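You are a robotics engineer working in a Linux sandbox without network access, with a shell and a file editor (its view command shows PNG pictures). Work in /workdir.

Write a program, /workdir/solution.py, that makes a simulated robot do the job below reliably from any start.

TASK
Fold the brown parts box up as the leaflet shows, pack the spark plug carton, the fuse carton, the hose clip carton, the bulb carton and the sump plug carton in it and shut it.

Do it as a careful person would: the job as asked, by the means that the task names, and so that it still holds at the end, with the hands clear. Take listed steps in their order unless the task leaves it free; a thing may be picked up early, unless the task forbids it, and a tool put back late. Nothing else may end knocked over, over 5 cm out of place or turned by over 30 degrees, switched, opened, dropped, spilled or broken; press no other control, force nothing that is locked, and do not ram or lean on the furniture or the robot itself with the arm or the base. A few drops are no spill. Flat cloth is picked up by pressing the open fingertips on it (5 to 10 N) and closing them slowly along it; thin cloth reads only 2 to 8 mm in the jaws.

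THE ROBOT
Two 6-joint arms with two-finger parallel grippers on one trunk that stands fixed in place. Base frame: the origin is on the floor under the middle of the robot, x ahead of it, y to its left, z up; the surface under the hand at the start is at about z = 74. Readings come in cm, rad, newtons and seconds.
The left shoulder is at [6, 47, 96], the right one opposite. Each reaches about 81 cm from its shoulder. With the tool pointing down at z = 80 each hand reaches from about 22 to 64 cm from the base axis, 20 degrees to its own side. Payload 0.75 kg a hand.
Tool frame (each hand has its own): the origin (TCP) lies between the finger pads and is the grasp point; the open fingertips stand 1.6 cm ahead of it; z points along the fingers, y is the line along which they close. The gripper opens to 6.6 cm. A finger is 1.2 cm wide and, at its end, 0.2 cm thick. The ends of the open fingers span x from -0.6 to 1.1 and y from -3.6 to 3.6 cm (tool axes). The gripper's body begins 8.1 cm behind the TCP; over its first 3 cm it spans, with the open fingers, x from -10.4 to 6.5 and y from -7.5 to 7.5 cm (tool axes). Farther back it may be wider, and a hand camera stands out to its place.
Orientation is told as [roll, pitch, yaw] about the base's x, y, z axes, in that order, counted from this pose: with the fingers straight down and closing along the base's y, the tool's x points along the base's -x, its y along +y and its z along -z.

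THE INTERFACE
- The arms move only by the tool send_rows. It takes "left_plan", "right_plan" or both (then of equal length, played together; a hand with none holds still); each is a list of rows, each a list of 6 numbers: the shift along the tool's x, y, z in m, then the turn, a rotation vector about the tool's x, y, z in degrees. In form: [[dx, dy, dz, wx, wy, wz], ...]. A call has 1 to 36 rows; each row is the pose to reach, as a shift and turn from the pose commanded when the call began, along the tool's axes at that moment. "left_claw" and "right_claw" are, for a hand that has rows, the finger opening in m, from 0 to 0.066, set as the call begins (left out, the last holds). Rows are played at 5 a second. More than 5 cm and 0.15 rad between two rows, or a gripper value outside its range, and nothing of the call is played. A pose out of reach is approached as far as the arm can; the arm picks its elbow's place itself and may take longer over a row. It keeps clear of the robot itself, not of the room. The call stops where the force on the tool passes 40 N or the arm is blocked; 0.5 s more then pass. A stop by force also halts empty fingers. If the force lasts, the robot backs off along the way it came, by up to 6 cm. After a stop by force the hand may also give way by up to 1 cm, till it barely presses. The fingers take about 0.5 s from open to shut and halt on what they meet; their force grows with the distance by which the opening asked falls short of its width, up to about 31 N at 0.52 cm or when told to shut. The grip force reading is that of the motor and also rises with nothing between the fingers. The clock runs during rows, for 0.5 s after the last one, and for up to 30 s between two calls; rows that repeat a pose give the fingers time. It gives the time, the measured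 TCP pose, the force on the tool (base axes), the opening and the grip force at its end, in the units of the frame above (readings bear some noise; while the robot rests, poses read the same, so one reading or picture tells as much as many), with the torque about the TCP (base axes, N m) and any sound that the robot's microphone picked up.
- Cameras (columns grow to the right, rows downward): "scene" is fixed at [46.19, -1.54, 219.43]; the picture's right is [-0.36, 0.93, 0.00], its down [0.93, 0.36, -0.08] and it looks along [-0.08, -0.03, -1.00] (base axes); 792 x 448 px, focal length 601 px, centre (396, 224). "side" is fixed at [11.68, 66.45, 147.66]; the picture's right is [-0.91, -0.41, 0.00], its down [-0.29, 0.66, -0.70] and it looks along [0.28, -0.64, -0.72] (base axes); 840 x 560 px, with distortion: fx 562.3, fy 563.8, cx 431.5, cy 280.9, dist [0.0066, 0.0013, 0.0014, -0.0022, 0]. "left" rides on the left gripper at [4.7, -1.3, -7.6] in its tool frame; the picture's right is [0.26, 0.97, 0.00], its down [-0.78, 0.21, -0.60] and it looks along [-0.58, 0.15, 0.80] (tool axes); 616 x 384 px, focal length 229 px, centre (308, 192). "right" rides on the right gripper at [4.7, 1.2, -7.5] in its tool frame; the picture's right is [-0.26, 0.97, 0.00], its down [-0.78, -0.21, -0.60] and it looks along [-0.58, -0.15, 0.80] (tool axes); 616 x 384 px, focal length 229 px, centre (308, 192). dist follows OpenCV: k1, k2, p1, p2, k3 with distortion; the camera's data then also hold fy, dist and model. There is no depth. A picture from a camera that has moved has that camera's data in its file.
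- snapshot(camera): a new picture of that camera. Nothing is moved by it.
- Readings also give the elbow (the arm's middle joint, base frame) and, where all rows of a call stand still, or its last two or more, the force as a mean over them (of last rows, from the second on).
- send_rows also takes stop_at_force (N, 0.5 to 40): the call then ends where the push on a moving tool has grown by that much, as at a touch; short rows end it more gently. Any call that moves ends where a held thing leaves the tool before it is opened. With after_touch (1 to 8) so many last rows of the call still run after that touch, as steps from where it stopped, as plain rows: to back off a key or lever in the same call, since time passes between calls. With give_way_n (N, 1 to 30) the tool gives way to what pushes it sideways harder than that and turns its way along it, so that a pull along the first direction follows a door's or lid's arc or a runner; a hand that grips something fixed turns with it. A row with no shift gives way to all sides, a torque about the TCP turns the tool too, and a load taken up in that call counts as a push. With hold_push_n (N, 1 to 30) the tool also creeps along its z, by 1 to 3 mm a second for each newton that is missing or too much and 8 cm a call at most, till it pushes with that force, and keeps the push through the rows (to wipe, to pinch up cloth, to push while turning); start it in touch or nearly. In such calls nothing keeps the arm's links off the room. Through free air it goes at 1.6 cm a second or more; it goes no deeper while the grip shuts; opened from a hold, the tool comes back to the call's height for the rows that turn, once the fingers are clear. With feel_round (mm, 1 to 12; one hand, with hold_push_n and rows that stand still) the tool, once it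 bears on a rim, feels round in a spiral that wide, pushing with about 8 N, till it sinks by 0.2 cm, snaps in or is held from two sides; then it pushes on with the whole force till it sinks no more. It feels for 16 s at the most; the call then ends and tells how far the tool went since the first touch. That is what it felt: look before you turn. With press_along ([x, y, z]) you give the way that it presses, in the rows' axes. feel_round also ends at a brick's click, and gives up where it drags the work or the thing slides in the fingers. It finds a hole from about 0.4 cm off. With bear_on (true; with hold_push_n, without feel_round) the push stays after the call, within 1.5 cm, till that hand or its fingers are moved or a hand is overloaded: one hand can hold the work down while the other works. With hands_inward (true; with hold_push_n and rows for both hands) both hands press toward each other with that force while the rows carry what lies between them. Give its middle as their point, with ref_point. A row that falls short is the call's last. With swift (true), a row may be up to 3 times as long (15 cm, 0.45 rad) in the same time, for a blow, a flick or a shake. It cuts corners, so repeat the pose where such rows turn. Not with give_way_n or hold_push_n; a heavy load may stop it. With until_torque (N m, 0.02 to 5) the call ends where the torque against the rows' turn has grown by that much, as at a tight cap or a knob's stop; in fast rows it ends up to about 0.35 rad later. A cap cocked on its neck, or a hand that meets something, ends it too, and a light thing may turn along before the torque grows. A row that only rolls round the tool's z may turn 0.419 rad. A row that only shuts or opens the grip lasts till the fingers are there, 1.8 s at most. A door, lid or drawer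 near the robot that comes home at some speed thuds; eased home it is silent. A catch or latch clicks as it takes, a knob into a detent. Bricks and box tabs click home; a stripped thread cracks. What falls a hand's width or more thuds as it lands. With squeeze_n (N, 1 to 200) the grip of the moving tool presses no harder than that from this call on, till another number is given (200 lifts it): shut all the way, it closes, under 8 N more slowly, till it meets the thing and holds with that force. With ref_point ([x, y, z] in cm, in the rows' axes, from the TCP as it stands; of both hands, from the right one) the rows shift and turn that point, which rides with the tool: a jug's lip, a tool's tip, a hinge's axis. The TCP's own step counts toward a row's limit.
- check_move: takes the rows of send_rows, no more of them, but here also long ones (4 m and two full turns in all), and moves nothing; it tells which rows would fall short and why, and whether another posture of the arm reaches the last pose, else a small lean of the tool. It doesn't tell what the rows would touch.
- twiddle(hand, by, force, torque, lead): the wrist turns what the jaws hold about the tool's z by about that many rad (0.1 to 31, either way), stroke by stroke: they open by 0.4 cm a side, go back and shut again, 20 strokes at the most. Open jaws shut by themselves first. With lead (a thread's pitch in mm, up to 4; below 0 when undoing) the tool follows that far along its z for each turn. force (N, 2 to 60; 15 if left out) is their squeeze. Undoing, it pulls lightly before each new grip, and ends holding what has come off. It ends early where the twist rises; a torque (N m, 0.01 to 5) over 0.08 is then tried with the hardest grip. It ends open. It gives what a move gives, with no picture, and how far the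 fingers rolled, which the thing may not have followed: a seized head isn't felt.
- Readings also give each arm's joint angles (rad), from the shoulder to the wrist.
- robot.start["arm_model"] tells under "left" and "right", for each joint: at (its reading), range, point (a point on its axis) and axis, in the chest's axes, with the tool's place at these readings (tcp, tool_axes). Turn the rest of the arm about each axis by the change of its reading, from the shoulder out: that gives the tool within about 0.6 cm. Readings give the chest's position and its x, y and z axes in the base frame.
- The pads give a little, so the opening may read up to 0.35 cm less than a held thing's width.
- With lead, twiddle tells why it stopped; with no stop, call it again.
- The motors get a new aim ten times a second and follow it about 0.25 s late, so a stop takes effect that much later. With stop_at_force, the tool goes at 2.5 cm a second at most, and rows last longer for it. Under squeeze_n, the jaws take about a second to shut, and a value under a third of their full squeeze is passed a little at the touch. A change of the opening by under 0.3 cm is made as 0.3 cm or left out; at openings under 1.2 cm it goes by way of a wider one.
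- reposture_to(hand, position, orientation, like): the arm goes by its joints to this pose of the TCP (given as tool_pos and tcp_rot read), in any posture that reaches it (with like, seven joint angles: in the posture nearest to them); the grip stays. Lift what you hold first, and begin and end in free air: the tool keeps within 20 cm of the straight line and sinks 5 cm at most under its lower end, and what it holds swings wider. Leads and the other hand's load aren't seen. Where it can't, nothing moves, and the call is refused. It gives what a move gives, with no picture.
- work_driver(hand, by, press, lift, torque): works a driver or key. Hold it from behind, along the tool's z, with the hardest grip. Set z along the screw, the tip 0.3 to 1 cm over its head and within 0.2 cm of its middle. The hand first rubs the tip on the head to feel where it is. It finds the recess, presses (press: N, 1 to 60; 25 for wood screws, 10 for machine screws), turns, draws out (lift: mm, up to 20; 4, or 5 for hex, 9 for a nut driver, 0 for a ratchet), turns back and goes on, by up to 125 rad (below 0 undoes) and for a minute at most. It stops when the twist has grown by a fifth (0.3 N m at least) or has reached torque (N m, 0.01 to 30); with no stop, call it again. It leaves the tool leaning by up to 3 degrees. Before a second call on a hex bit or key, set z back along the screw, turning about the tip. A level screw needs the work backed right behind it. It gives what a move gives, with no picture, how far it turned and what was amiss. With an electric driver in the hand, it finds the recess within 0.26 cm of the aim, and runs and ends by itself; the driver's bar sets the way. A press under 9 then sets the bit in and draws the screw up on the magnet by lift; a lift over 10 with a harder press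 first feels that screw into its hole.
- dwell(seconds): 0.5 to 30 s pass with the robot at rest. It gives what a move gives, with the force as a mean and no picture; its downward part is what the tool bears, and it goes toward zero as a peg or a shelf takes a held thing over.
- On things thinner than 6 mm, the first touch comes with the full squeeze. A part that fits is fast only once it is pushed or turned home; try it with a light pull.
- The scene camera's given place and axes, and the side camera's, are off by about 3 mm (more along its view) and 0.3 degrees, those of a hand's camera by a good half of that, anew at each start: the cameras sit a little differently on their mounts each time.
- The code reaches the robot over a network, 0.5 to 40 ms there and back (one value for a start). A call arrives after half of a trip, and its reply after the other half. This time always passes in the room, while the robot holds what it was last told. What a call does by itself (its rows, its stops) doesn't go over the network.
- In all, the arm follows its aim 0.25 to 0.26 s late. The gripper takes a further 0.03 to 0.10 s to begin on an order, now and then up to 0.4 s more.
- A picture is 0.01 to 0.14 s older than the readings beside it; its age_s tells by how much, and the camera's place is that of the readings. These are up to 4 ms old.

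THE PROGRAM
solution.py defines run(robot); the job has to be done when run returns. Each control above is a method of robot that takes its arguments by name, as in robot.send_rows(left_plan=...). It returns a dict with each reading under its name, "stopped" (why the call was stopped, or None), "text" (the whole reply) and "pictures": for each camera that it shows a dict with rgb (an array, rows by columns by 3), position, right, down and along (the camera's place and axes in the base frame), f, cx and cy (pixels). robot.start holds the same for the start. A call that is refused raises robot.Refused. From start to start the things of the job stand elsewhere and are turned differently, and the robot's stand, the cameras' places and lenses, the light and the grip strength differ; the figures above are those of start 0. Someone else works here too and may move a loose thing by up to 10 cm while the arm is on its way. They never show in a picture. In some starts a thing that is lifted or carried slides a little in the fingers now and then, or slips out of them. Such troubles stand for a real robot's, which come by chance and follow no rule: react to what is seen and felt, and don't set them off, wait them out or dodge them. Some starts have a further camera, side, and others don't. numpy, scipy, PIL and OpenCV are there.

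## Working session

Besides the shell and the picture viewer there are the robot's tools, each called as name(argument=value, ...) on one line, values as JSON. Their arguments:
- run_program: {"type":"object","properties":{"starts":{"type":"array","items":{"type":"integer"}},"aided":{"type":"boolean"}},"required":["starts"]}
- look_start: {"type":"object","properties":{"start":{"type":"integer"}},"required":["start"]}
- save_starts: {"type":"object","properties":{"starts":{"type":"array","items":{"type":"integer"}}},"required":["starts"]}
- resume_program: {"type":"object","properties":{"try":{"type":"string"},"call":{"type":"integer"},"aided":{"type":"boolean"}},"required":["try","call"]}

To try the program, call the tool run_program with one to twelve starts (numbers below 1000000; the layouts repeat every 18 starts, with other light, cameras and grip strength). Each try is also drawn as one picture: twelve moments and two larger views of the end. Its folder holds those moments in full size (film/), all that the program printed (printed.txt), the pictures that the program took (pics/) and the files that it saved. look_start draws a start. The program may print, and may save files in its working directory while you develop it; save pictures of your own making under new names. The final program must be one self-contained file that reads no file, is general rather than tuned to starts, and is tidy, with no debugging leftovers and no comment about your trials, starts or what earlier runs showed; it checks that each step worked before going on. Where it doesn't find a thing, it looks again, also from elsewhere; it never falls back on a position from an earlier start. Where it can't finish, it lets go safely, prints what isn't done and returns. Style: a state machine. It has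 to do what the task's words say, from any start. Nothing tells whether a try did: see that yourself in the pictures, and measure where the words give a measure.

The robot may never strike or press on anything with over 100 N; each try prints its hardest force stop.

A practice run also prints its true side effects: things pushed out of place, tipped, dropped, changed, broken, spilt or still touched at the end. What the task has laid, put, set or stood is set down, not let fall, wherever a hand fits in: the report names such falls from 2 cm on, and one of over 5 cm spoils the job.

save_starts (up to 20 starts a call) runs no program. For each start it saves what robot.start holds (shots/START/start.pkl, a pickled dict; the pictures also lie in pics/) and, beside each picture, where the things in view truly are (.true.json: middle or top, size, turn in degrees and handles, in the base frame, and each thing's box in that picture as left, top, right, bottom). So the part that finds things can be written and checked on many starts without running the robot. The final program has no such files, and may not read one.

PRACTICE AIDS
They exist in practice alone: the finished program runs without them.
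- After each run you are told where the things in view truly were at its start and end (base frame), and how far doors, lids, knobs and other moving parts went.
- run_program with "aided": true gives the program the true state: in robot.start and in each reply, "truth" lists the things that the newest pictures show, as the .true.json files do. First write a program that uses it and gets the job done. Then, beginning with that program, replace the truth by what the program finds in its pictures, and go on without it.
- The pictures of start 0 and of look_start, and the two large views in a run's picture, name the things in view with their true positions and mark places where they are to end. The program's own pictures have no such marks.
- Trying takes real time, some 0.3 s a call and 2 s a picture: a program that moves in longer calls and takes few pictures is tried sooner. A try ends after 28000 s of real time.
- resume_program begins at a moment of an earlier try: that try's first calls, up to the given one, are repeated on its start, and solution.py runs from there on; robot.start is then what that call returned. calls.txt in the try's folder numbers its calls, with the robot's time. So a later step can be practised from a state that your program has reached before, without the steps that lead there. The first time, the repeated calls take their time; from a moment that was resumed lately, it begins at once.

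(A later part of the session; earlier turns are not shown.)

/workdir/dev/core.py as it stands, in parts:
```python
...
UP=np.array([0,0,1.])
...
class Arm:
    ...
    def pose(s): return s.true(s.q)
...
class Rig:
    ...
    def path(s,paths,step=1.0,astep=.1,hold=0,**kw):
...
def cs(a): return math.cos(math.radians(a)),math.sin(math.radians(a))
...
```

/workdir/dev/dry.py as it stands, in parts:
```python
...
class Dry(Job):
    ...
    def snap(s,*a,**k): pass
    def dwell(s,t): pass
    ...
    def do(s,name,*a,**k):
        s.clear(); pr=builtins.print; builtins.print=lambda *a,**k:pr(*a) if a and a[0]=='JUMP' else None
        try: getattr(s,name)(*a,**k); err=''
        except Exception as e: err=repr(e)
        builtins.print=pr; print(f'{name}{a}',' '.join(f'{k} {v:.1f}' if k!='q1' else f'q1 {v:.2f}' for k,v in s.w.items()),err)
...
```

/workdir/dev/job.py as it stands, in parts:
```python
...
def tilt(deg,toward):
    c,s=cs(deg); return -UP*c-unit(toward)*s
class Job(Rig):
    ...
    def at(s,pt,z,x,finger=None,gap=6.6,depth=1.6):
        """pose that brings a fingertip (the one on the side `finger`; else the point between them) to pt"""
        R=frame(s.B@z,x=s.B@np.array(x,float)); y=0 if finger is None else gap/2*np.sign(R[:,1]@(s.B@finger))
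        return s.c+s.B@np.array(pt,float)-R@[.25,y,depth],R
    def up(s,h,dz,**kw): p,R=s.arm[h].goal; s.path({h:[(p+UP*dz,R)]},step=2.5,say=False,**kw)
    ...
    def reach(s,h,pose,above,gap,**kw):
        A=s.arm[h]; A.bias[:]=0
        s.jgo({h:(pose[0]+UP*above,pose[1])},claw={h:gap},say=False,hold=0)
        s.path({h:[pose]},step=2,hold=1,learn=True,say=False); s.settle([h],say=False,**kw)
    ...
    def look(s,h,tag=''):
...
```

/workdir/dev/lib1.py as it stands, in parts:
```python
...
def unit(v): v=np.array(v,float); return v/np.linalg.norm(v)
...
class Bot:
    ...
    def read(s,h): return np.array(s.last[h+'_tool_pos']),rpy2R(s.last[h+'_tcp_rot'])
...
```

```bash
cd /workdir/dev; python - <<'E'
s=open('job.py').read()
s+='''    def sweep_ear(s,sg,top=156):
        K=s.K
        def T(a,out=0):
            c,sn=cs(a); d=np.array([-sg*sn,c,0]); n=np.array([-sg*c,-sn,0])
            return s.at(np.array([sg*10.17,7.09,2.2])+d*4.6-n*(.7+out),tilt(35,Y-sg*.5*X*max(a,0)/150),X)
        s.reach(K,T(-30,2),7,0,tol=.4); c,sn=cs(top)
        s.path({K:[T(a) for a in np.r_[-25:top:15,top]]},step=1,hold=1,push={K:[-sg*c,-sn,0]}); s.dwell(9); s.snap(s.F,'creased')
        s.path({K:[T(a) for a in np.arange(top-10,55,-15)]},push={K:[0,0,0]},say=False); s.up(K,8); s.look(K,'off')
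    def hook(s,h,at,o,L,side=0,f=9,lam=10,gap=5.5):
        """catch the free edge of a flat panel with the inside of a finger; returns the pose function"""
        A=s.arm[h]; along=np.cross(UP,o); xd=-Y if side else X; z0=[0]
        def T(r,z,lam=lam):
            return s.at(np.r_[at,z+z0[0]]+o*r,-unit(UP+o*math.tan(math.radians(lam))+Y*math.tan(math.radians(side))),xd,o,gap)
        s.reach(h,T(L+.9,1.4),8,gap)
        s.path({h:[T(L+.7,.15+.6*cs(side)[1])]},hold=2,step=.5,push={h:[0,0,-3]},say=False)
        z0[0]=A.pose[0][2]-T(L+.7,0)[0][2]; print('z0 %.2f'%z0[0])
        s.path({h:[T(L,-.1)]},hold=2,step=.3,push={h:-o*f-UP})
        s.path({h:[T(L,.4)]},step=.08,push={h:-o*f},say=False)
        return T
    def fold_over(s,h,at,o,L,top,side=0,f=9,lam1=30):
        T=s.hook(h,at,o,L,side,f)
        def P(a):
            c,sn=cs(a); r=L-np.interp(a,(30,85),(0,1.1)); w=np.interp(a,(0,85),(0,.15))
            return T(r*c+w*sn,r*sn+w*(1-c),np.interp(a,(90,160),(10,lam1)))
        way=lambda a:-o*cs(a)[1]+UP*cs(a)[0]
        for a in (12,25,40): c,sn=cs(a); s.path({h:[P(a)]},step=.35,push={h:-(o*c+UP*sn)*f*(1-a/80)+way(a)*a/16},say=False)
        s.snap(h,'pried')
        for a0,a in ((40,85),(85,130),(130,top)): s.path({h:[P(b) for b in np.linspace(a0,a,4)[1:]]},step=.7,push={h:way(a)*4},hold=int(a==top),say=a==top)
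        s.dwell(9); s.snap(h,'creased')
        s.path({h:[P(a) for a in np.arange(top-15,70,-15)]},push={h:[0,0,0]},say=False); s.up(h,6); s.look(h,'off')
    def raise_back(s):
        K=s.K; L=19.2; T=s.hook(K,(0,7.42),Y,L,f=5,gap=3)
        def P(a):
            c,sn=cs(a); r=L-np.interp(a,(20,80),(0,1.6)); return T(r*c+.2*sn,r*sn,np.interp(a,(10,60),(10,30)))
        way=lambda a:-Y*cs(a)[1]+UP*cs(a)[0]
        for a in (5,12,25): c,sn=cs(a); s.path({K:[P(a)]},step=.5,push={K:-(Y*c+UP*sn)*4+way(a)*a/20},say=False)
        s.snap(K,'pried'); s.path({K:[P(a) for a in range(35,101,11)]},step=1.2,hold=1,push={K:way(90)*1.5}); s.dwell(9); s.snap(s.F,'up')
        s.path({K:[P(a) for a in range(90,39,-10)]},step=1.5,push={K:[0,0,0]},say=False); s.snap(s.F,'off')
'''
open('job.py','w').write(s)
E
cat > t.py <<'E'
from dry import *
g=Dry(state=(35,233)); F,K=g.F,g.K
g.do('relax',K); g.do('back',K,6); g.do('up',K,5)
for sg in (1,-1): g.do('sweep_ear',sg)
g.do('reach',K,g.at([0,26,12],tilt(20,Y),X),2,0); g.do('unhold',F,5); g.do('hold',F,0,16,lam=38)
for sg in (1,-1): g.do('fold_over',K,(sg*9.69,22),sg*X,4.51,158,side=28,lam1=10)
g.do('fold_over',K,(0,26.49),Y,4.51,175)
g.do('unhold',F); g.do('hold',F,0,0,lam=22); g.do('raise_back')
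E
python t.py
```

```text
relax('right',) apart 4.1 low 2.4 plat 18.6 leaf 48.9 q1 1.16 roll 0.5 q4 0.7 wall 0.0 
back('right', 6) apart 5.3 low 4.0 plat 18.6 leaf 47.6 q1 1.08 roll 0.4 q4 0.7 wall 0.0 
up('right', 5) apart 7.2 low 9.5 plat 18.9 leaf 43.1 q1 0.90 roll 0.5 q4 0.7 wall 4.1 
sweep_ear(1,) apart 6.1 low 5.0 plat 0.3 leaf 41.2 q1 0.80 roll 0.4 q4 0.3 wall 2.0 
sweep_ear(-1,) apart 11.2 low 5.0 plat 14.4 leaf 58.2 q1 1.06 roll 0.6 q4 0.4 wall 1.6 
reach('right', (array([ 39.75, -22.75,  87.5 ]), array([[-1.  ,  0.02,  0.01],
       [ 0.02,  0.94,  0.34],
       [-0.  ,  0.34, -0.94]])), 2, 0) apart 20.9 low 14.3 plat 18.0 leaf 40.3 q1 0.55 roll 0.3 q4 0.7 wall 15.5 
unhold('left', 5) apart 30.3 low 5.1 plat 11.1 leaf 38.9 q1 0.55 roll 0.9 q4 0.7 wall 7.5 
hold('left', 0, 16) apart 5.8 low 2.9 plat 13.5 leaf 45.2 q1 1.13 roll 0.6 q4 0.7 wall 0.0 
fold_over('right', (9.69, 22), array([1., 0., 0.]), 4.51, 158) apart 4.2 low 4.4 plat 0.2 leaf 36.5 q1 0.42 roll 1.6 q4 0.2 wall 14.2 
fold_over('right', (-9.69, 22), array([-1., -0., -0.]), 4.51, 158) apart 1.9 low 4.4 plat 11.4 leaf 55.1 q1 0.90 roll 1.8 q4 0.5 wall 14.2 
fold_over('right', (0, 26.49), array([0., 1., 0.]), 4.51, 175) apart 2.5 low 6.0 plat 14.8 leaf 42.8 q1 0.57 roll 1.7 q4 0.6 wall 13.6 
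unhold('left',) apart 2.0 low 2.9 plat 15.2 leaf 45.2 q1 1.13 roll 0.6 q4 0.7 wall 0.0 
hold('left', 0, 0) apart 4.3 low 5.9 plat 15.4 leaf 43.8 q1 0.90 roll 0.6 q4 0.7 wall 1.3 
raise_back() apart 5.7 low 7.7 plat 14.9 leaf 42.6 q1 0.56 roll 0.6 q4 0.6 wall 12.6 
```

```bash
cd /workdir; ls; ls dev runs; wc -l dev/*.py; cat dev/core.py
```

```text
dev
pics
runs
shots
solution.py
start0
dev:
__pycache__
coll.py
core.py
dry.py
grip.py
job.py
kin.py
lib0.py
lib1.py
mosaic.pkl
mosaic.py
ortho.py
ov0.png
ov1.png
overview.py
p1.py
parts.py
show.py
side0.png
t.py
t1.py
t2.py
t3.py
t4.py
t5.py
t6.py
t7.py
v.png
vis1.py
wrap.py

runs:
002_start9
003_start9
004_start2
005_start2
006_start14
007_start2
008_start2
009_start2
010_start2
011_start2
012_start2
013_start2
014_start2
015_start2
016_start2
017_start2
018_start2
019_start2
020_start2
021_start2
022_start2
023_start2
024_start2
025_start2
026_start2
027_start2
028_start2
029_start2
030_start2
031_start2
032_start2
033_start2
034_start2
035_start2
   25 dev/coll.py
  205 dev/core.py
   35 dev/dry.py
   20 dev/grip.py
  174 dev/job.py
   16 dev/kin.py
   29 dev/lib0.py
   66 dev/lib1.py
   62 dev/mosaic.py
   18 dev/ortho.py
   17 dev/overview.py
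   18 dev/p1.py
   15 dev/parts.py
   16 dev/show.py
    8 dev/t.py
   16 dev/t1.py
   10 dev/t2.py
   39 dev/t3.py
   13 dev/t4.py
   14 dev/t5.py
    9 dev/t6.py
   20 dev/t7.py
  117 dev/vis1.py
   10 dev/wrap.py
  972 total
from vis1 import *
import sys,re
from scipy.optimize import least_squares
UP=np.array([0,0,1.])
def fmt(v,n=1): return ' '.join(f'{x:.{n}f}' for x in v)
def slerp(A,B,s): return A@Rot.from_rotvec(Rot.from_matrix(A.T@B).as_rotvec()*s).as_matrix()
def angle(A,B): return Rot.from_matrix(A.T@B).magnitude()
def jac(h,q,off=(.25,0,1.6)):
    g=-1 if h=='left' else 1
    p,R,e,w=fk(h,q); p=p+R@off; R1=Rz(g*q[0]); R3=R1@Ry(q[1]+q[2]); R4=R3@Rz(g*q[3])
    ax=np.array([g*UP,R1[:,1],R1[:,1],g*R3[:,2],R4[:,1],g*R[:,2]]); at=np.array([SH[h],SH[h],e,w,w,w])
    return np.cross(ax,p-at).T/100,ax,at
def weight(h,q):
    p,R,e,w=fk(h,q); _,ax,at=jac(h,q); G=np.zeros(6)
    for m,c,n in ((1.2,e,2),(.9,w,3),(.9,p-R[:,2]*12-R[:,0],6)): G[:n]+=m*.098*np.cross(ax[:n],c-at[:n])[:,2]
    return G
SAG=np.array([0,.00185,.0015,.01,.0035,.0]); HY0=np.array([.0045,.002,.007,.003,.0025,.003]); HY1=np.array([0,.001,0,0,0,0])
KP=np.array([43,265,227,30,80,20.])
class Arm:
    def __init__(s,h,r):
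        s.h=h; s.dq=np.zeros(6); s.t=np.zeros(3); s.w=np.zeros(3); s.gap=r[h+'_finger_gap']
        s.update(r); s.cmd=s.read; s.qc=s.q.copy(); s.qd=s.q.copy(); s.goal=s.pose; s.bias=np.zeros(6); s.dir=np.zeros(6); s.push=np.zeros(3)
    def update(s,r):
        s.read=(np.array(r[s.h+'_tool_pos']),rpy2R(r[s.h+'_tcp_rot'])); j=joints(r,s.h); q=ik(s.h,*s.read,near=j)
        s.q=j if q is None or np.abs(q-j).max()>.004 else (q+j)/2
        s.F=np.array(r[s.h+'_ft_force']); s.opening=r[s.h+'_finger_gap']
    def lag(s,q,d):
        G=weight(s.h,q); return SAG*G+d*(HY0+HY1*abs(G))
    def aim(s,q,push):
        s.dir=np.clip(s.dir+(q-s.qd)/.002,-1,1); s.qd=q
        return q+s.lag(q,s.dir)+s.bias+jac(s.h,q)[0].T@push/KP
    def true(s,q):
        p,R=fk(s.h,q+s.dq)[:2]; return p+R@s.t,R@Rot.from_rotvec(s.w).as_matrix()
    @property
    def pose(s): return s.true(s.q)
    def solve(s,p,R,near):
        R=R@Rot.from_rotvec(-s.w).as_matrix(); q=ik(s.h,p-R@s.t,R,near+s.dq)
        if q is None: raise Exception(f'reach {s.h} {p}')
        q=q-s.dq
        if (q<LIM[:,0]).any() or (q>LIM[:,1]).any(): raise Exception(f'limit {s.h} {q}')
        return q
class Rig:
    def __init__(s,robot):
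        s.r=robot; s.last=robot.start; s.log=[]; s.arm={h:Arm(h,s.last) for h in HANDS}; s.n=0
        s.c=np.zeros(3); s.B=np.eye(3); s.ang={}; s.told={}
    def snap(s,cam,tag='',say=True):
        r=s.r.snapshot(camera=cam); s.n+=1
        s.log.append(dict(tag=tag,cam=cam,pic=r['pictures'][cam],truth=r.get('truth'),state={k:v for k,v in s.last.items() if k not in('pictures','truth')},pose={h:s.arm[h].pose for h in HANDS},n=s.n))
        pickle.dump(s.log[-1],open('log.pkl','ab'))
        if r.get('truth') and say:
            b,ang,T=truth_box(r['truth']); s.ang.update(ang)
            w=b and f"{fmt(b['centre'][:2])} {b['yaw']:.0f} {b['tilt']}"; same=w==s.told.get('w'); s.told['w']=w
            print(f'[{s.n}] {tag}','' if same else w,' '.join(f'{k}={v:.0f}' for k,v in ang.items() if abs(v-s.told.get(k,0))>1.5)); s.told.update({k:v for k,v in ang.items() if abs(v-s.told.get(k,0))>1.5})
        return r
    def truth_pose(s,r):
        b,ang,T=truth_box(r['truth']); yaw=np.radians(b['yaw']); s.c=np.array([*b['centre'][:2],74.0]); s.B=Rz(yaw)
        if 'brown parts box lid flap' in T and 'brown parts box inner wall' in T and max(map(abs,ang.values()))<1:
            d=np.array(T['brown parts box lid flap']['centre'])-T['brown parts box inner wall']['centre']; s.B=Rz(math.atan2(d[1],d[0])-np.pi/2)
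    def sync(s):
        for h in HANDS:
            A=s.arm[h]; p=[27,42 if h=='left' else -42,104.]
            s.last=s.r.reposture_to(hand=h,position=p,orientation=[0,0,0]); s.n+=1
            A.update(s.last); A.cmd=(np.array(p),R0); A.qc=ik(h,*A.cmd,A.q); A.qd=A.q.copy(); A.goal=A.pose; print(A.read[0],A.qc-A.q)
    def resync(s,h):
        A=s.arm[h]; p0=A.read[0]; R=A.cmd[1]
        s.last=s.r.reposture_to(hand=h,position=[float(x) for x in A.cmd[0]],orientation=[float(x) for x in Rot.from_matrix(R@R0).as_euler('xyz')]); s.n+=1
        A.update(s.last); print('resync',h,A.read[0]-p0); s.keep()
    def play(s,Q,claw=None,say=True,push=None,learn=False,**kw):
        """Q: hand -> list of wanted joint vectors (reading space), one per row"""
        n=max(len(q) for q in Q.values()); Q={h:list(q)+[q[-1]]*(n-len(q)) for h,q in Q.items()}
        want=dict(Q); idx=[]; rows={h:[] for h in Q}; prev={h:s.arm[h].qc for h in Q}; q0={h:s.arm[h].q for h in Q}
        for h in Q:
            A=s.arm[h]; f=s.B@np.array(push[h],float) if push and h in push else A.push
            Q[h]=[A.aim(q,A.push+(f-A.push)*min(1,(k+1)/min(n,3))) for k,q in enumerate(Q[h])]; A.push=f
        for k in range(n):
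            m=1
            while True:
                P={h:[fk(h,prev[h]+(Q[h][k]-prev[h])*i/m)[:2] for i in range(m+1)] for h in Q}
                if all(np.linalg.norm(a[0]-b[0])<4.5 and angle(a[1],b[1])<.145 for p in P.values() for a,b in zip(p,p[1:])): break
                m+=1
            for h in Q: rows[h]+=[(prev[h]+(Q[h][k]-prev[h])*i/m,P[h][i]) for i in range(1,m+1)]; prev[h]=Q[h][k]
            idx+=[k]*m
        n=len(rows[next(iter(Q))])
        for k in range(0,n,36):
            a={}
            for h in Q:
                A=s.arm[h]; p0,Ra=A.cmd
                a[h+'_plan']=[[float(z) for z in np.r_[Ra.T@(p-p0)/100,Rot.from_matrix(Ra.T@R).as_rotvec(degrees=True)]] for q,(p,R) in rows[h][k:k+36]]
                A.qc,A.cmd=rows[h][k:k+36][-1]
                if claw and h in claw and k==0: a[h+'_claw']=claw[h]/100; A.gap=claw[h]
            s.last=s.r.send_rows(**a,**kw); s.n+=1
            for A in s.arm.values(): A.update(s.last)
            extra=[l for l in s.last['text'].split('\n') if not l.startswith(('left','right','chest','clock','stops so'))]
            if extra: print('   !!',extra)
            if s.last['stopped']:
                rest={h:[A.qd] for h,A in s.arm.items() if h not in Q}
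                for A in s.arm.values(): A.qd=A.q.copy(); A.qc=A.q+A.lag(A.q,0); A.cmd=fk(A.h,A.qc)[:2]
                if 'left the tool' in s.last['text']:
                    j=idx[k+int(re.search(r'in row (\d+)',s.last['text'])[1])-1]
                    return s.play({**rest,**{h:list(q[j:])+[q[-1]] for h,q in want.items()}},say=say,**kw)
                break
        for h in Q:
            A=s.arm[h]; p,R=A.pose; pc,Rc=A.true(A.qd)
            pickle.dump(dict(n=s.n,h=h,qc=A.qc,qd=A.qd,q=A.q,q0=q0[h],dir=A.dir,F=A.F,M=s.last[h+'_moment'],push=A.push),open('data.pkl','ab'))
            if learn:
                m=(abs(A.q-q0[h])>.004)&(abs(A.dir)>.9); A.bias[m]+=.8*(A.qd-A.q)[m]
            if say: print(f'({s.n}) {h[0]}',fmt(s.B.T@(p+R@[.25,0,1.6]-s.c)),'off',fmt(s.B.T@(p+R[:,2]*1.6-pc-Rc[:,2]*1.6),2),'F',fmt(s.B.T@A.F,0),f'g{A.opening:.1f}',flush=True)
        s.keep()
    def jgo(s,goals,hold=1,**kw):
        Q={}; n=1
        for h,(p,R) in goals.items():
            A=s.arm[h]; Q[h]=A.solve(p,R,A.qd); A.goal=(p,R); P=[fk(h,A.qd+(Q[h]-A.qd)*i/8)[:2] for i in range(9)]
            n=max([n]+[math.ceil(8*max(np.linalg.norm(a[0]-b[0])/3.5,angle(a[1],b[1])/.125)) for a,b in zip(P,P[1:])])
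        s.play({h:[s.arm[h].qd+(q-s.arm[h].qd)*min(1,i/n) for i in range(1,n+1+hold)] for h,q in Q.items()},**kw)
    def settle(s,hs,tol=.12,tries=3,**kw):
        for k in range(tries):
            bad=[h for h in hs if np.linalg.norm(s.arm[h].pose[0]-s.arm[h].goal[0])>tol]
            if not bad: return
            Q={}
            for h in bad:
                A=s.arm[h]; e=A.qd-A.q; same=e*A.dir>0; A.bias[same]+=e[same]; flip=~same&(abs(e)>.0012); A.bias[flip]+=e[flip]*.7; A.dir[flip]=np.sign(e[flip]); Q[h]=[A.qd]*2
            s.play(Q,**kw)
    def path(s,paths,step=1.0,astep=.1,hold=0,**kw):
        Q={}
        for h,P in paths.items():
            A=s.arm[h]; q=A.qd; Q[h]=[]; a=A.goal
            for b in P:
                m=max(1,math.ceil(np.linalg.norm(b[0]-a[0])/step),math.ceil(angle(a[1],b[1])/astep))
                for i in range(1,m+1):
                    q=A.solve(a[0]+(b[0]-a[0])*i/m,slerp(a[1],b[1],i/m),q); Q[h].append(q)
                a=b
            A.goal=a; Q[h]+=Q[h][-1:]*hold
        s.play(Q,**kw)
    def tip(s,pt,R,y=0.,x=.25,z=1.6,h=None):
        if h: s.arm[h].pt=[x,y,z]
        Rw=s.B@R; return s.c+s.B@np.array(pt,float)-Rw@[x,y,z],Rw
    def park(s,hs=HANDS,**kw): s.jgo({h:(np.array([27,42 if h=='left' else -42,102.]),R0) for h in hs},**kw)
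    def calibrate(s):
        for h,g in (('left',1),('right',-1)):
            A=s.arm[h]; obs=[]
            for d,tilt,side,roll in (((-3,10,15),.3,0,0),((2,8,10),.5,.4,70),((-6,6,10),.0,-.4,-70),((-3,2,10),.6,-.3,-20),((-4,14,11),.0,.3,30)):
                p=s.c+np.array(d)*[1,g,1]; out=unit(np.r_[(p-SH[h])[:2],0]); z=unit(-UP+out*tilt+np.cross(UP,out)*side*g)
                s.jgo({h:(p,frame(z,x=rotv(UP,roll*g)@-out))},say=False); v=View(s.snap(h,'cal',False)['pictures'][h]); p,R=A.read
                f=fit_cam(v,{},s.B.T@(v.p-s.c),s.B.T@v.R,s.B.T@(p-s.c),2,10)
                if f and f['n']>.5*f['tot']: obs.append((A.q,p,R,s.B@f['x'][:3],s.B@f['x'][3:]))
            def res(x):
                out=[]
                for q,p,R,dp,dr in obs:
                    a,b=fk(h,q+x[:6])[:2]; a=a+b@x[6:9]+x[12:15]; b=b@Rot.from_rotvec(x[9:12]).as_matrix()
                    out.append(np.r_[a-p-dp,np.degrees(Rot.from_matrix(b@R.T).as_rotvec()-dr)])
                return np.r_[(np.array(out)/[.06,.06,.06,.25,.25,.25]).ravel(),x/np.r_[[.03]*6,[.5]*3,[.05]*3,[.05]*3]]
            x=least_squares(res,np.zeros(15)).x; A.dq=x[:6]; A.w=x[9:12]; A.t=x[6:9]
            print(h,len(obs),'rms %.2f'%np.sqrt((res(x)**2).mean()),np.degrees(x[:6]),x[6:9],np.degrees(x[9:12]),x[12:])
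            s.park([h],say=False)
    def keep(s): pickle.dump((s.n,(s.arm,s.c,s.B,s.ang,s.n)),open('states.pkl','ab'))
    def resume(s,run,n):
        import glob
        f=open(glob.glob(f'/workdir/runs/{run:03d}_*/states.pkl')[0],'rb')
        while True:
            try: k,st=pickle.load(f)
            except EOFError: break
            if k<=n: s.arm,s.c,s.B,s.ang,_=st
        s.n=n
    def dwell(s,t):
        s.last=s.r.dwell(seconds=t); s.n+=1
        for A in s.arm.values(): A.update(s.last)
        s.keep()
    def follow(s,r):
        b,ang,T=truth_box(r['truth']); s.c=np.array([*b['centre'][:2],74.0]); y=np.radians(b['yaw'])
        if abs((y-math.atan2(s.B[1,0],s.B[0,0])+np.pi)%(2*np.pi)-np.pi)>.012: s.B=Rz(y)
        s.keep()
    def save(s,name):
        pickle.dump((s.arm,s.c,s.B,s.ang,s.n),open(f'{name}.state','wb')); print('== saved',name,'at call',s.n,flush=True)
    def load(s,path):
        s.arm,s.c,s.B,s.ang,s.n=pickle.load(open(path,'rb'))
def lean(deg,toward,**kw):
    """tool pointing down with its body leaning toward a horizontal direction"""
    return frame(-UP*math.cos(math.radians(deg))-unit(toward)*math.sin(math.radians(deg)),**kw)
def loadlog(run):
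    import glob
    f=open(glob.glob(f'/workdir/runs/{run:03d}_*/log.pkl')[0],'rb'); L=[]
    while True:
        try: L.append(pickle.load(f))
        except EOFError: return L
def cs(a): return math.cos(math.radians(a)),math.sin(math.radians(a))
def ear_axes(sg,s,e,end=-1):
    """u along the ear's hinge (up the side), v along the ear, n its inner normal"""
    (c,sn),(ce,se)=cs(s),cs(e); u=np.array([sg*c,0,sn]); m=np.array([-sg*sn,0,c]); y=np.array([0,end,0.])
    return np.array([sg*10.17,end*7.09,.15]),u,y*ce+m*se,m*ce-y*se
def ear_grip(g,sg,s,e,psi,flip=1,pin=(3.6,2.3)):
    o,u,v,n=ear_axes(sg,s,e); c,sn=cs(psi); R=frame(-(v*c+u*sn),x=flip*(u*c-v*sn))
    return g.tip(o+u*pin[0]+v*pin[1],R,z=.3)
def fold(g,h,pose,way,angles,f=0,fmax=15,tol=.25,step=.6,extra=None,say=True):
    """follow pose(a), learning the force along way(a)"""
    A=g.arm[h]; angles=list(angles); k=0; a0=angles.pop(0)
    for a in angles+[angles[-1]]*4:
        t=way(a); g.path({h:[pose(b) for b in np.linspace(a0,a,2+int(abs(a-a0)/8))[1:]]},step=step,hold=int(a==a0),push={h:f*t+(0 if extra is None else extra)},say=say); a0=a
        tw=g.B@t; J=jac(h,A.q)[0]; c=100*tw@J@(J.T@tw/KP); p,R=A.pose; err=(A.goal[0]+A.goal[1][:,2]*1.6-p-R[:,2]*1.6)@tw
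        if say: print(f'   a{a:.0f} f{f:.1f} e{err:.2f}')
        if a==angles[-1] and (abs(err)<tol or f>=fmax): break
        f=float(np.clip(f+np.clip(err/c,-3,3),-3,fmax))
    return f
def ear_pose(g,sg,s,lam=38,flip=1,pin=(3.6,2.4),back=0,off=0):
    c,sn=cs(lam); z=np.array([0,sn,-c]); e=math.degrees(math.atan(cs(s)[0]*c/sn)); o,u,v,n=ear_axes(sg,s,e)
    return g.tip(o+u*pin[0]+v*pin[1]-z*back-n*off,frame(z,y=-n*sg*flip),z=.3)
```

```bash
cd /workdir; cat dev/job.py
```

```text
from core import *
X,Y=np.array([1.,0,0]),np.array([0,1.,0])
def tilt(deg,toward):
    c,s=cs(deg); return -UP*c-unit(toward)*s
class Job(Rig):
    F,K='left','right'
    def at(s,pt,z,x,finger=None,gap=6.6,depth=1.6):
        """pose that brings a fingertip (the one on the side `finger`; else the point between them) to pt"""
        R=frame(s.B@z,x=s.B@np.array(x,float)); y=0 if finger is None else gap/2*np.sign(R[:,1]@(s.B@finger))
        return s.c+s.B@np.array(pt,float)-R@[.25,y,depth],R
    def up(s,h,dz,**kw): p,R=s.arm[h].goal; s.path({h:[(p+UP*dz,R)]},step=2.5,say=False,**kw)
    def back(s,h,d,**kw): p,R=s.arm[h].goal; s.path({h:[(p-R[:,2]*d,R)]},step=2.5,say=False,**kw)
    def relax(s,h,**kw): s.path({h:[s.arm[h].goal]},hold=2,push={h:[0,0,0]},say=False,**kw)
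    def reach(s,h,pose,above,gap,**kw):
        A=s.arm[h]; A.bias[:]=0
        s.jgo({h:(pose[0]+UP*above,pose[1])},claw={h:gap},say=False,hold=0)
        s.path({h:[pose]},step=2,hold=1,learn=True,say=False); s.settle([h],say=False,**kw)
    def hold(s,h,x,y,force=22,lam=30,toward=None,xd=X,above=8,z=.3):
        zd=tilt(lam,(Y if h==s.K else -Y) if toward is None else toward)
        s.reach(h,s.at([x,y,z+1.2],zd,xd),above,0,tol=.3)
        s.path({h:[s.at([x,y,z+.25],zd,xd)]},hold=1,step=.3,say=False)
        s.path({h:[s.at([x,y,z+.25],zd,xd)]},hold=2,push={h:[0,0,-force]})
    def unhold(s,h,dz=9): s.relax(h); s.up(h,dz)
    def look(s,h,tag=''):
        r=s.snap(h,tag)
        if not r or h not in HANDS: return
        A=s.arm[h]; v=View(r['pictures'][h]); (p0,Ra),(p,R)=A.read,A.pose; D=R@Ra.T; eye=p+D@(v.p-p0); Rc=D@v.R
        b=truth_box(r['truth'])[0]
        if b and np.linalg.norm(s.c[:2]-b['centre'][:2])>1: s.follow(r)
        f=fit_cam(v,s.ang,s.B.T@(eye-s.c),s.B.T@Rc,s.B.T@(eye-s.c),.5,2,ranges=(20,12,8,5,4,3))
        if not f: print('    no fit'); return
        e,Rb=f['cam']; M=Rc@Rb.T; c=eye-M@e; yaw=math.atan2(M[1,0],M[0,0])
        if np.linalg.norm(c-s.c)>.25: print('    fit',f['n'],f['tot'],'%.2f'%f['rms'],fmt(c,2),'%.1f'%np.degrees(yaw))
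        if f['n']>60 and abs(c[2]-74)<.4: s.c=np.r_[c[:2],74]; s.B=Rz(yaw); s.keep()
    def drag(s,c,yaw,force=8):
        pts={s.F:np.array([0,-12,.55]),s.K:np.array([0,10,.55])}; R={}
        for h,pt in pts.items():
            out=unit((s.c+s.B@pt-SH[h])*[1,1,0]); R[h]=frame(tilt(22,-out),x=-out)
        T=lambda h,c,B,dz=0:(c+B@pts[h]+UP*dz-R[h]@[.25,0,1.6],R[h])
        s.jgo({h:T(h,s.c,s.B,8) for h in pts},claw={h:0 for h in pts},say=False,hold=0)
        s.path({h:[T(h,s.c,s.B,1)] for h in pts},step=2,hold=1,learn=True,say=False)
        s.path({h:[T(h,s.c,s.B)] for h in pts},step=.3,hold=2,push={h:[0,0,-force] for h in pts})
        y0=math.atan2(s.B[1,0],s.B[0,0]); dy=(yaw-y0+np.pi)%(2*np.pi)-np.pi; c=np.array([*c,74.]); n=12
        P={h:[T(h,s.c+(c-s.c)*k/n,Rz(y0+dy*k/n)) for k in range(n+1)] for h in pts}
        s.path({h:P[h][1:] for h in pts},step=2,hold=1,push={h:s.B.T@(unit(P[h][-1][0]-P[h][-2][0])*.25-UP)*force for h in pts})
        s.c,s.B=c,Rz(yaw)
        s.path({h:[s.arm[h].goal] for h in pts},hold=2,push={h:[0,0,0] for h in pts})
        s.path({h:[T(h,s.c,s.B,12)] for h in pts},step=2.5,say=False)
    def need(s,name,lo,hi=999):
        if s.ang and not lo<=s.ang[name]<=hi: raise SystemError(f'{name} {s.ang[name]}')
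    def pry(s,h,x,end,hinge,f=6,top=46,lam=12,gap=4.6,curl=0,dbg=False):
        A=s.arm[h]; d=np.sign(hinge-end); L=abs(hinge-end); z=tilt(lam,-d*Y); T=lambda y,hh:s.at([x,y,hh],z,X,-d*Y,gap)
        s.reach(h,T(end-d*.8,1.2),8,gap)
        s.path({h:[T(end-d*.5,.2)]},hold=1,step=.6,push={h:[0,0,-1]},say=False)
        s.path({h:[T(end,.2)]},hold=2,step=.3,push={h:[0,d*f,-1]},say=dbg)
        s.path({h:[T(end,.7)]},step=.08,push={h:[0,d*f,0]},say=False)
        for a in (top/3,top*2/3,top):
            c,sn=cs(a); r=L*cs(curl*a/2)[0]; s.path({h:[T(hinge-d*r*c,.3+r*sn)]},step=.35,push={h:[0,d*f*c,-f*sn]},say=dbg)
            if dbg: s.snap(h,'pry')
        s.relax(h); s.path({h:[T(end-d*1.5,.3+r*sn)]},say=False)
    def lift_ear(s,sg,**k):
        s.pry(s.F,sg*12.6,-13.08,-7.09,**k); s.look(s.F,'ear'); s.need('fear'+'+-'[sg<0],10)
    def ear_pose(s,sg,a,lam=38,pin=(3.7,1.6),back=0):
        c,sn=cs(lam); z=tilt(lam,-Y); e=math.degrees(math.atan(cs(a)[0]*c/sn)); o,u,v,n=ear_axes(sg,a,e)
        return s.at(o+u*pin[0]+v*pin[1]-z*back,z,np.cross(n,z)*-1,depth=1.2)
    def raise_side(s,sg):
        F=s.F; z=tilt(38,-Y); P=lambda a,**k:s.ear_pose(sg,a,**k); T=lambda y,h:s.at([sg*13.87,y,h],z,X,-Y,4.6)
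        s.path({F:[T(-15,3),T(-14.2,.9)]},claw={F:4.6},hold=1,learn=True,say=False)
        s.path({F:[T(-12,.8),T(-10.9,.9)]},step=.5)
        s.path({F:[P(0,back=1.3)]},claw={F:1.6},step=.4,hold=1,say=False)
        s.path({F:[P(0)]},step=.4,hold=1,say=False); s.path({F:[P(0)]},claw={F:0},hold=3)
        way=lambda a:unit(s.B.T@(P(a+1)[0]-P(a-1)[0]))
        for a0,a,f in ((0,15,3),(15,35,4.5),(35,60,4.5),(60,85,3),(85,108,1)):
            s.path({F:[P(b) for b in np.linspace(a0,a,5)[1:]]},step=.5,push={F:f*way(a)},say=False)
        s.dwell(4); s.look(F,'raised'); s.need('side'+'+-'[sg<0],90)
        s.relax(F); s.path({F:[P(90)]},claw={F:6.6},hold=1,say=False)
    def crease_side(s,sg,top=150):
        F=s.F; z=tilt(38,-Y); xd=s.B.T@s.arm[F].goal[1][:,0]; u=3.9
        def T(a): c,sn=cs(a); return s.at([sg*(10.17+u*c+.15*sn),-2.5,.5+u*sn-.15*c],z,xd,sg*X)
        way=lambda a:np.array([-sg*cs(a)[1],0,cs(a)[0]])
        s.path({F:[s.at([sg*13.8,-2.5,3.6],z,xd,sg*X)]},say=False)
        s.path({F:[T(90)]},step=.6,push={F:way(90)*2})
        for a0,a,f in ((90,125,3),(125,top,10)): s.path({F:[T(b) for b in np.linspace(a0,a,4)[1:]]},step=.5,hold=1,push={F:way(a)*f},say=False)
        s.dwell(9); s.snap(F,'creased')
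        s.path({F:[T(top-10)]},push={F:[0,0,0]},say=False)
        s.path({F:[T(a) for a in np.arange(top-20,65,-10)]},say=False); s.snap(F,'sprung')
        s.up(F,8); s.look(F,'off')
    def turn_ear(s,h,sg,end,flip,first=-12,top=151):
        def E(e,z=3.3,v=4.7):
            c,sn=cs(e); d=np.array([-sg*sn,end*c,0]); return s.at(np.array([sg*10.17,end*7.09,z])+d*v,-UP,d*flip)
        s.reach(h,E(first),6,5.5,tol=.2); s.path({h:[E(first)]},claw={h:0},hold=4)
        s.path({h:[E(e) for e in np.r_[first+10:top:10,top]]},step=.8,astep=.11,hold=1); s.dwell(9); s.snap(h,'creased')
        s.path({h:[E(e) for e in np.r_[top-10:90:-10,88]]},step=.8,astep=.11,hold=1,say=False); s.path({h:[E(88)]},claw={h:2},hold=2,say=False); s.up(h,7); s.look(h,'off')
    def chain(s,x,c,u=3.,n=-.15):
        d=lambda a:np.array([0,-cs(a)[0],cs(a)[1]]); a=np.cumsum(c)
        return np.array([x,-7.42,.15])+5.3*d(a[0])+.68*d(a[1])+u*d(a[2])+n*d(a[2]+90)
    def G(s,c,back=0,x=5.6): return s.at(s.chain(x,c,2.9+back,0),tilt(90-sum(c),-Y),X,depth=1.2)
    def via(s,a,b,n=3): return [s.G(np.array(a)+(np.array(b)-a)*k/n) for k in range(1,n+1)]
    def raise_front(s,x=5.6):
        F=s.F; z=tilt(45,-Y); T=lambda p:s.at(p,z,X,-Y,4.6); G=s.G
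        s.jgo({F:T([x,-20.5,4])},claw={F:4.6},say=False); s.path({F:[T([x,-19.5,.9])]},hold=1,learn=True,say=False)
        s.path({F:[T([x,-17.6,.8]),T(s.chain(x,(14,5,5),3.7))]},step=.5,push={F:[0,1.5,0]},say=False); c=(32,7,6)
        s.path({F:[G(c,1.2)]},claw={F:1.6},step=.5,hold=1,say=False)
        s.path({F:[G(c)]},step=.4,hold=1,push={F:[0,0,0]},say=False); s.path({F:[G(c)]},claw={F:0},hold=3,say=False)
        s.path({F:s.via(c,(87,6,5),5)},step=.7,push={F:[0,2,0]}); s.dwell(4); s.snap(F,'up')
    def crease_inner(s,over=(27,10,83)):
        F=s.F; via=s.via; G=s.G
        s.path({F:via((87,6,5),(55,8,35))+via((55,8,35),over)},step=.4,push={F:[0,0,-2]}); s.dwell(5); s.snap(F,'over')
        c=(42,6,47); s.path({F:via(over,c)},push={F:[0,0,0]},say=False); s.path({F:[G(c,1),G(c,5)]},claw={F:4},step=1,say=False); s.look(F,'off')
    def W(s,c,out=0,dz=0,u=3.,x=5.6,first=(86,14,56),low=2.7):
        e=c if c[0]>=first[0] else first; co,sn=cs(e[0]); slack=.15
        d=s.chain(x,e,u)-[x,-7.42-low*co-slack*sn,.15+low*sn]; gap=np.linalg.norm(d); lam=max(0,math.degrees(math.atan2(d[2],d[1])))
        return s.at(s.chain(x,c,u)-Y*out+UP*dz,tilt(min(lam,60),-Y),X,Y,gap),gap
    def roll_front(s):
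        F=s.F; T=s.W
        c=(42,6,47); P,gap=T(c,3); s.path({F:[T(c,7,6)[0],T(c,6,1)[0],P]},claw={F:gap},step=2,hold=1,say=False)
        s.path({F:[T(c)[0] for c in (c,(58,8,49),(72,11,52),(86,14,56))]},step=.7,push={F:[0,1.5,-2]}); s.snap(F,'up')
        for c in ((88,15,70),(88,16,85),(88,18,100),(88,22,115),(88,35,120),(88,48,120),(89,60,119)):
            P,gap=T(c); s.path({F:[P]},claw={F:gap},step=.5,astep=.06,hold=1,push={F:[0,0,-3 if c[2]<110 else 0]}); s.snap(F,'curl')
            if s.arm[F].F[2]>22: raise SystemError('jam')
    def clamp(s,lean=22,kx=-3.3,x=5.4):
        F,K=s.F,s.K; T=lambda a,z:s.at([x,-7.05,z],tilt(a,X),X)
        s.path({F:[T(0,2.6),T(lean,1.9)]},claw={F:1.6},hold=1,push={F:[0,0,0]},say=False)
        s.path({F:[T(lean,1.9)]},claw={F:0},hold=4); s.snap(F,'shut')
        s.relax(K); P=lambda y,z:s.at([kx,y,z],tilt(40,Y),X)
        s.path({K:[s.at([0,2.5,1.5],tilt(30,Y),X),P(0,1.5),P(-5,1.1)]},step=1.5,hold=1,learn=True,say=False)
        s.path({K:[P(-6.4,.75)]},step=.3,hold=2,push={K:[0,-4,0]})
        s.path({K:[P(-6.4,.5)]},step=.3,hold=2,push={K:[0,-5,-14]}); s.snap(F,'held')
        s.path({F:[T(lean,1.9)]},claw={F:2.2},hold=2,say=False); s.back(F,7); s.snap(F,'free')
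    def seat(s,x=4.5):
        F=s.F; P=lambda y,z:s.at([x,y,z],tilt(52,-Y),X)
        s.path({F:[P(-7.5,8),P(-6,7)]},claw={F:0},step=2,hold=1,learn=True,say=False)
        s.path({F:[P(-6,5.7)]},step=.3,hold=1,push={F:[0,0,-5]}); s.snap(F,'touch')
        for f in (14,24): s.path({F:[P(-6,5.55)]},hold=3,push={F:[0,0,-f]}); s.snap(F,'press')
        s.dwell(8); s.snap(F,'press'); s.relax(F); s.path({F:[P(-7,8),P(-9,10)]},step=2,say=False); s.snap(F,'off')
        s.relax(s.K); s.back(s.K,6); s.look(F,'off')
    def sweep_ear(s,sg,top=156):
        K=s.K
        def T(a,out=0):
            c,sn=cs(a); d=np.array([-sg*sn,c,0]); n=np.array([-sg*c,-sn,0])
            return s.at(np.array([sg*10.17,7.09,2.2])+d*4.6-n*(.7+out),tilt(35,Y-sg*.5*X*max(a,0)/150),X)
        s.reach(K,T(-30,2),7,0,tol=.4); c,sn=cs(top)
        s.path({K:[T(a) for a in np.r_[-25:top:15,top]]},step=1,hold=1,push={K:[-sg*c,-sn,0]}); s.dwell(9); s.snap(s.F,'creased')
        s.path({K:[T(a) for a in np.arange(top-10,55,-15)]},push={K:[0,0,0]},say=False); s.up(K,8); s.look(K,'off')
    def hook(s,h,at,o,L,side=0,f=9,lam=10,gap=5.5):
        """catch the free edge of a flat panel with the inside of a finger; returns the pose function"""
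        A=s.arm[h]; along=np.cross(UP,o); xd=-Y if side else X; z0=[0]
        def T(r,z,lam=lam):
            return s.at(np.r_[at,z+z0[0]]+o*r,-unit(UP+o*math.tan(math.radians(lam))+Y*math.tan(math.radians(side))),xd,o,gap)
        s.reach(h,T(L+.9,1.4),8,gap)
        s.path({h:[T(L+.7,.15+.6*cs(side)[1])]},hold=2,step=.5,push={h:[0,0,-3]},say=False)
        z0[0]=A.pose[0][2]-T(L+.7,0)[0][2]; print('z0 %.2f'%z0[0])
        s.path({h:[T(L,-.1)]},hold=2,step=.3,push={h:-o*f-UP})
        s.path({h:[T(L,.4)]},step=.08,push={h:-o*f},say=False)
        return T
    def fold_over(s,h,at,o,L,top,side=0,f=9,lam1=30):
        T=s.hook(h,at,o,L,side,f)
        def P(a):
            c,sn=cs(a); r=L-np.interp(a,(30,85),(0,1.1)); w=np.interp(a,(0,85),(0,.15))
            return T(r*c+w*sn,r*sn+w*(1-c),np.interp(a,(90,160),(10,lam1)))
        way=lambda a:-o*cs(a)[1]+UP*cs(a)[0]
        for a in (12,25,40): c,sn=cs(a); s.path({h:[P(a)]},step=.35,push={h:-(o*c+UP*sn)*f*(1-a/80)+way(a)*a/16},say=False)
        s.snap(h,'pried')
        for a0,a in ((40,85),(85,130),(130,top)): s.path({h:[P(b) for b in np.linspace(a0,a,4)[1:]]},step=.7,push={h:way(a)*4},hold=int(a==top),say=a==top)
        s.dwell(9); s.snap(h,'creased')
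        s.path({h:[P(a) for a in np.arange(top-15,70,-15)]},push={h:[0,0,0]},say=False); s.up(h,6); s.look(h,'off')
    def raise_back(s):
        K=s.K; L=19.2; T=s.hook(K,(0,7.42),Y,L,f=5,gap=3)
        def P(a):
            c,sn=cs(a); r=L-np.interp(a,(20,80),(0,1.6)); return T(r*c+.2*sn,r*sn,np.interp(a,(10,60),(10,30)))
        way=lambda a:-Y*cs(a)[1]+UP*cs(a)[0]
        for a in (5,12,25): c,sn=cs(a); s.path({K:[P(a)]},step=.5,push={K:-(Y*c+UP*sn)*4+way(a)*a/20},say=False)
        s.snap(K,'pried'); s.path({K:[P(a) for a in range(35,101,11)]},step=1.2,hold=1,push={K:way(90)*1.5}); s.dwell(9); s.snap(s.F,'up')
        s.path({K:[P(a) for a in range(90,39,-10)]},step=1.5,push={K:[0,0,0]},say=False); s.snap(s.F,'off')
```

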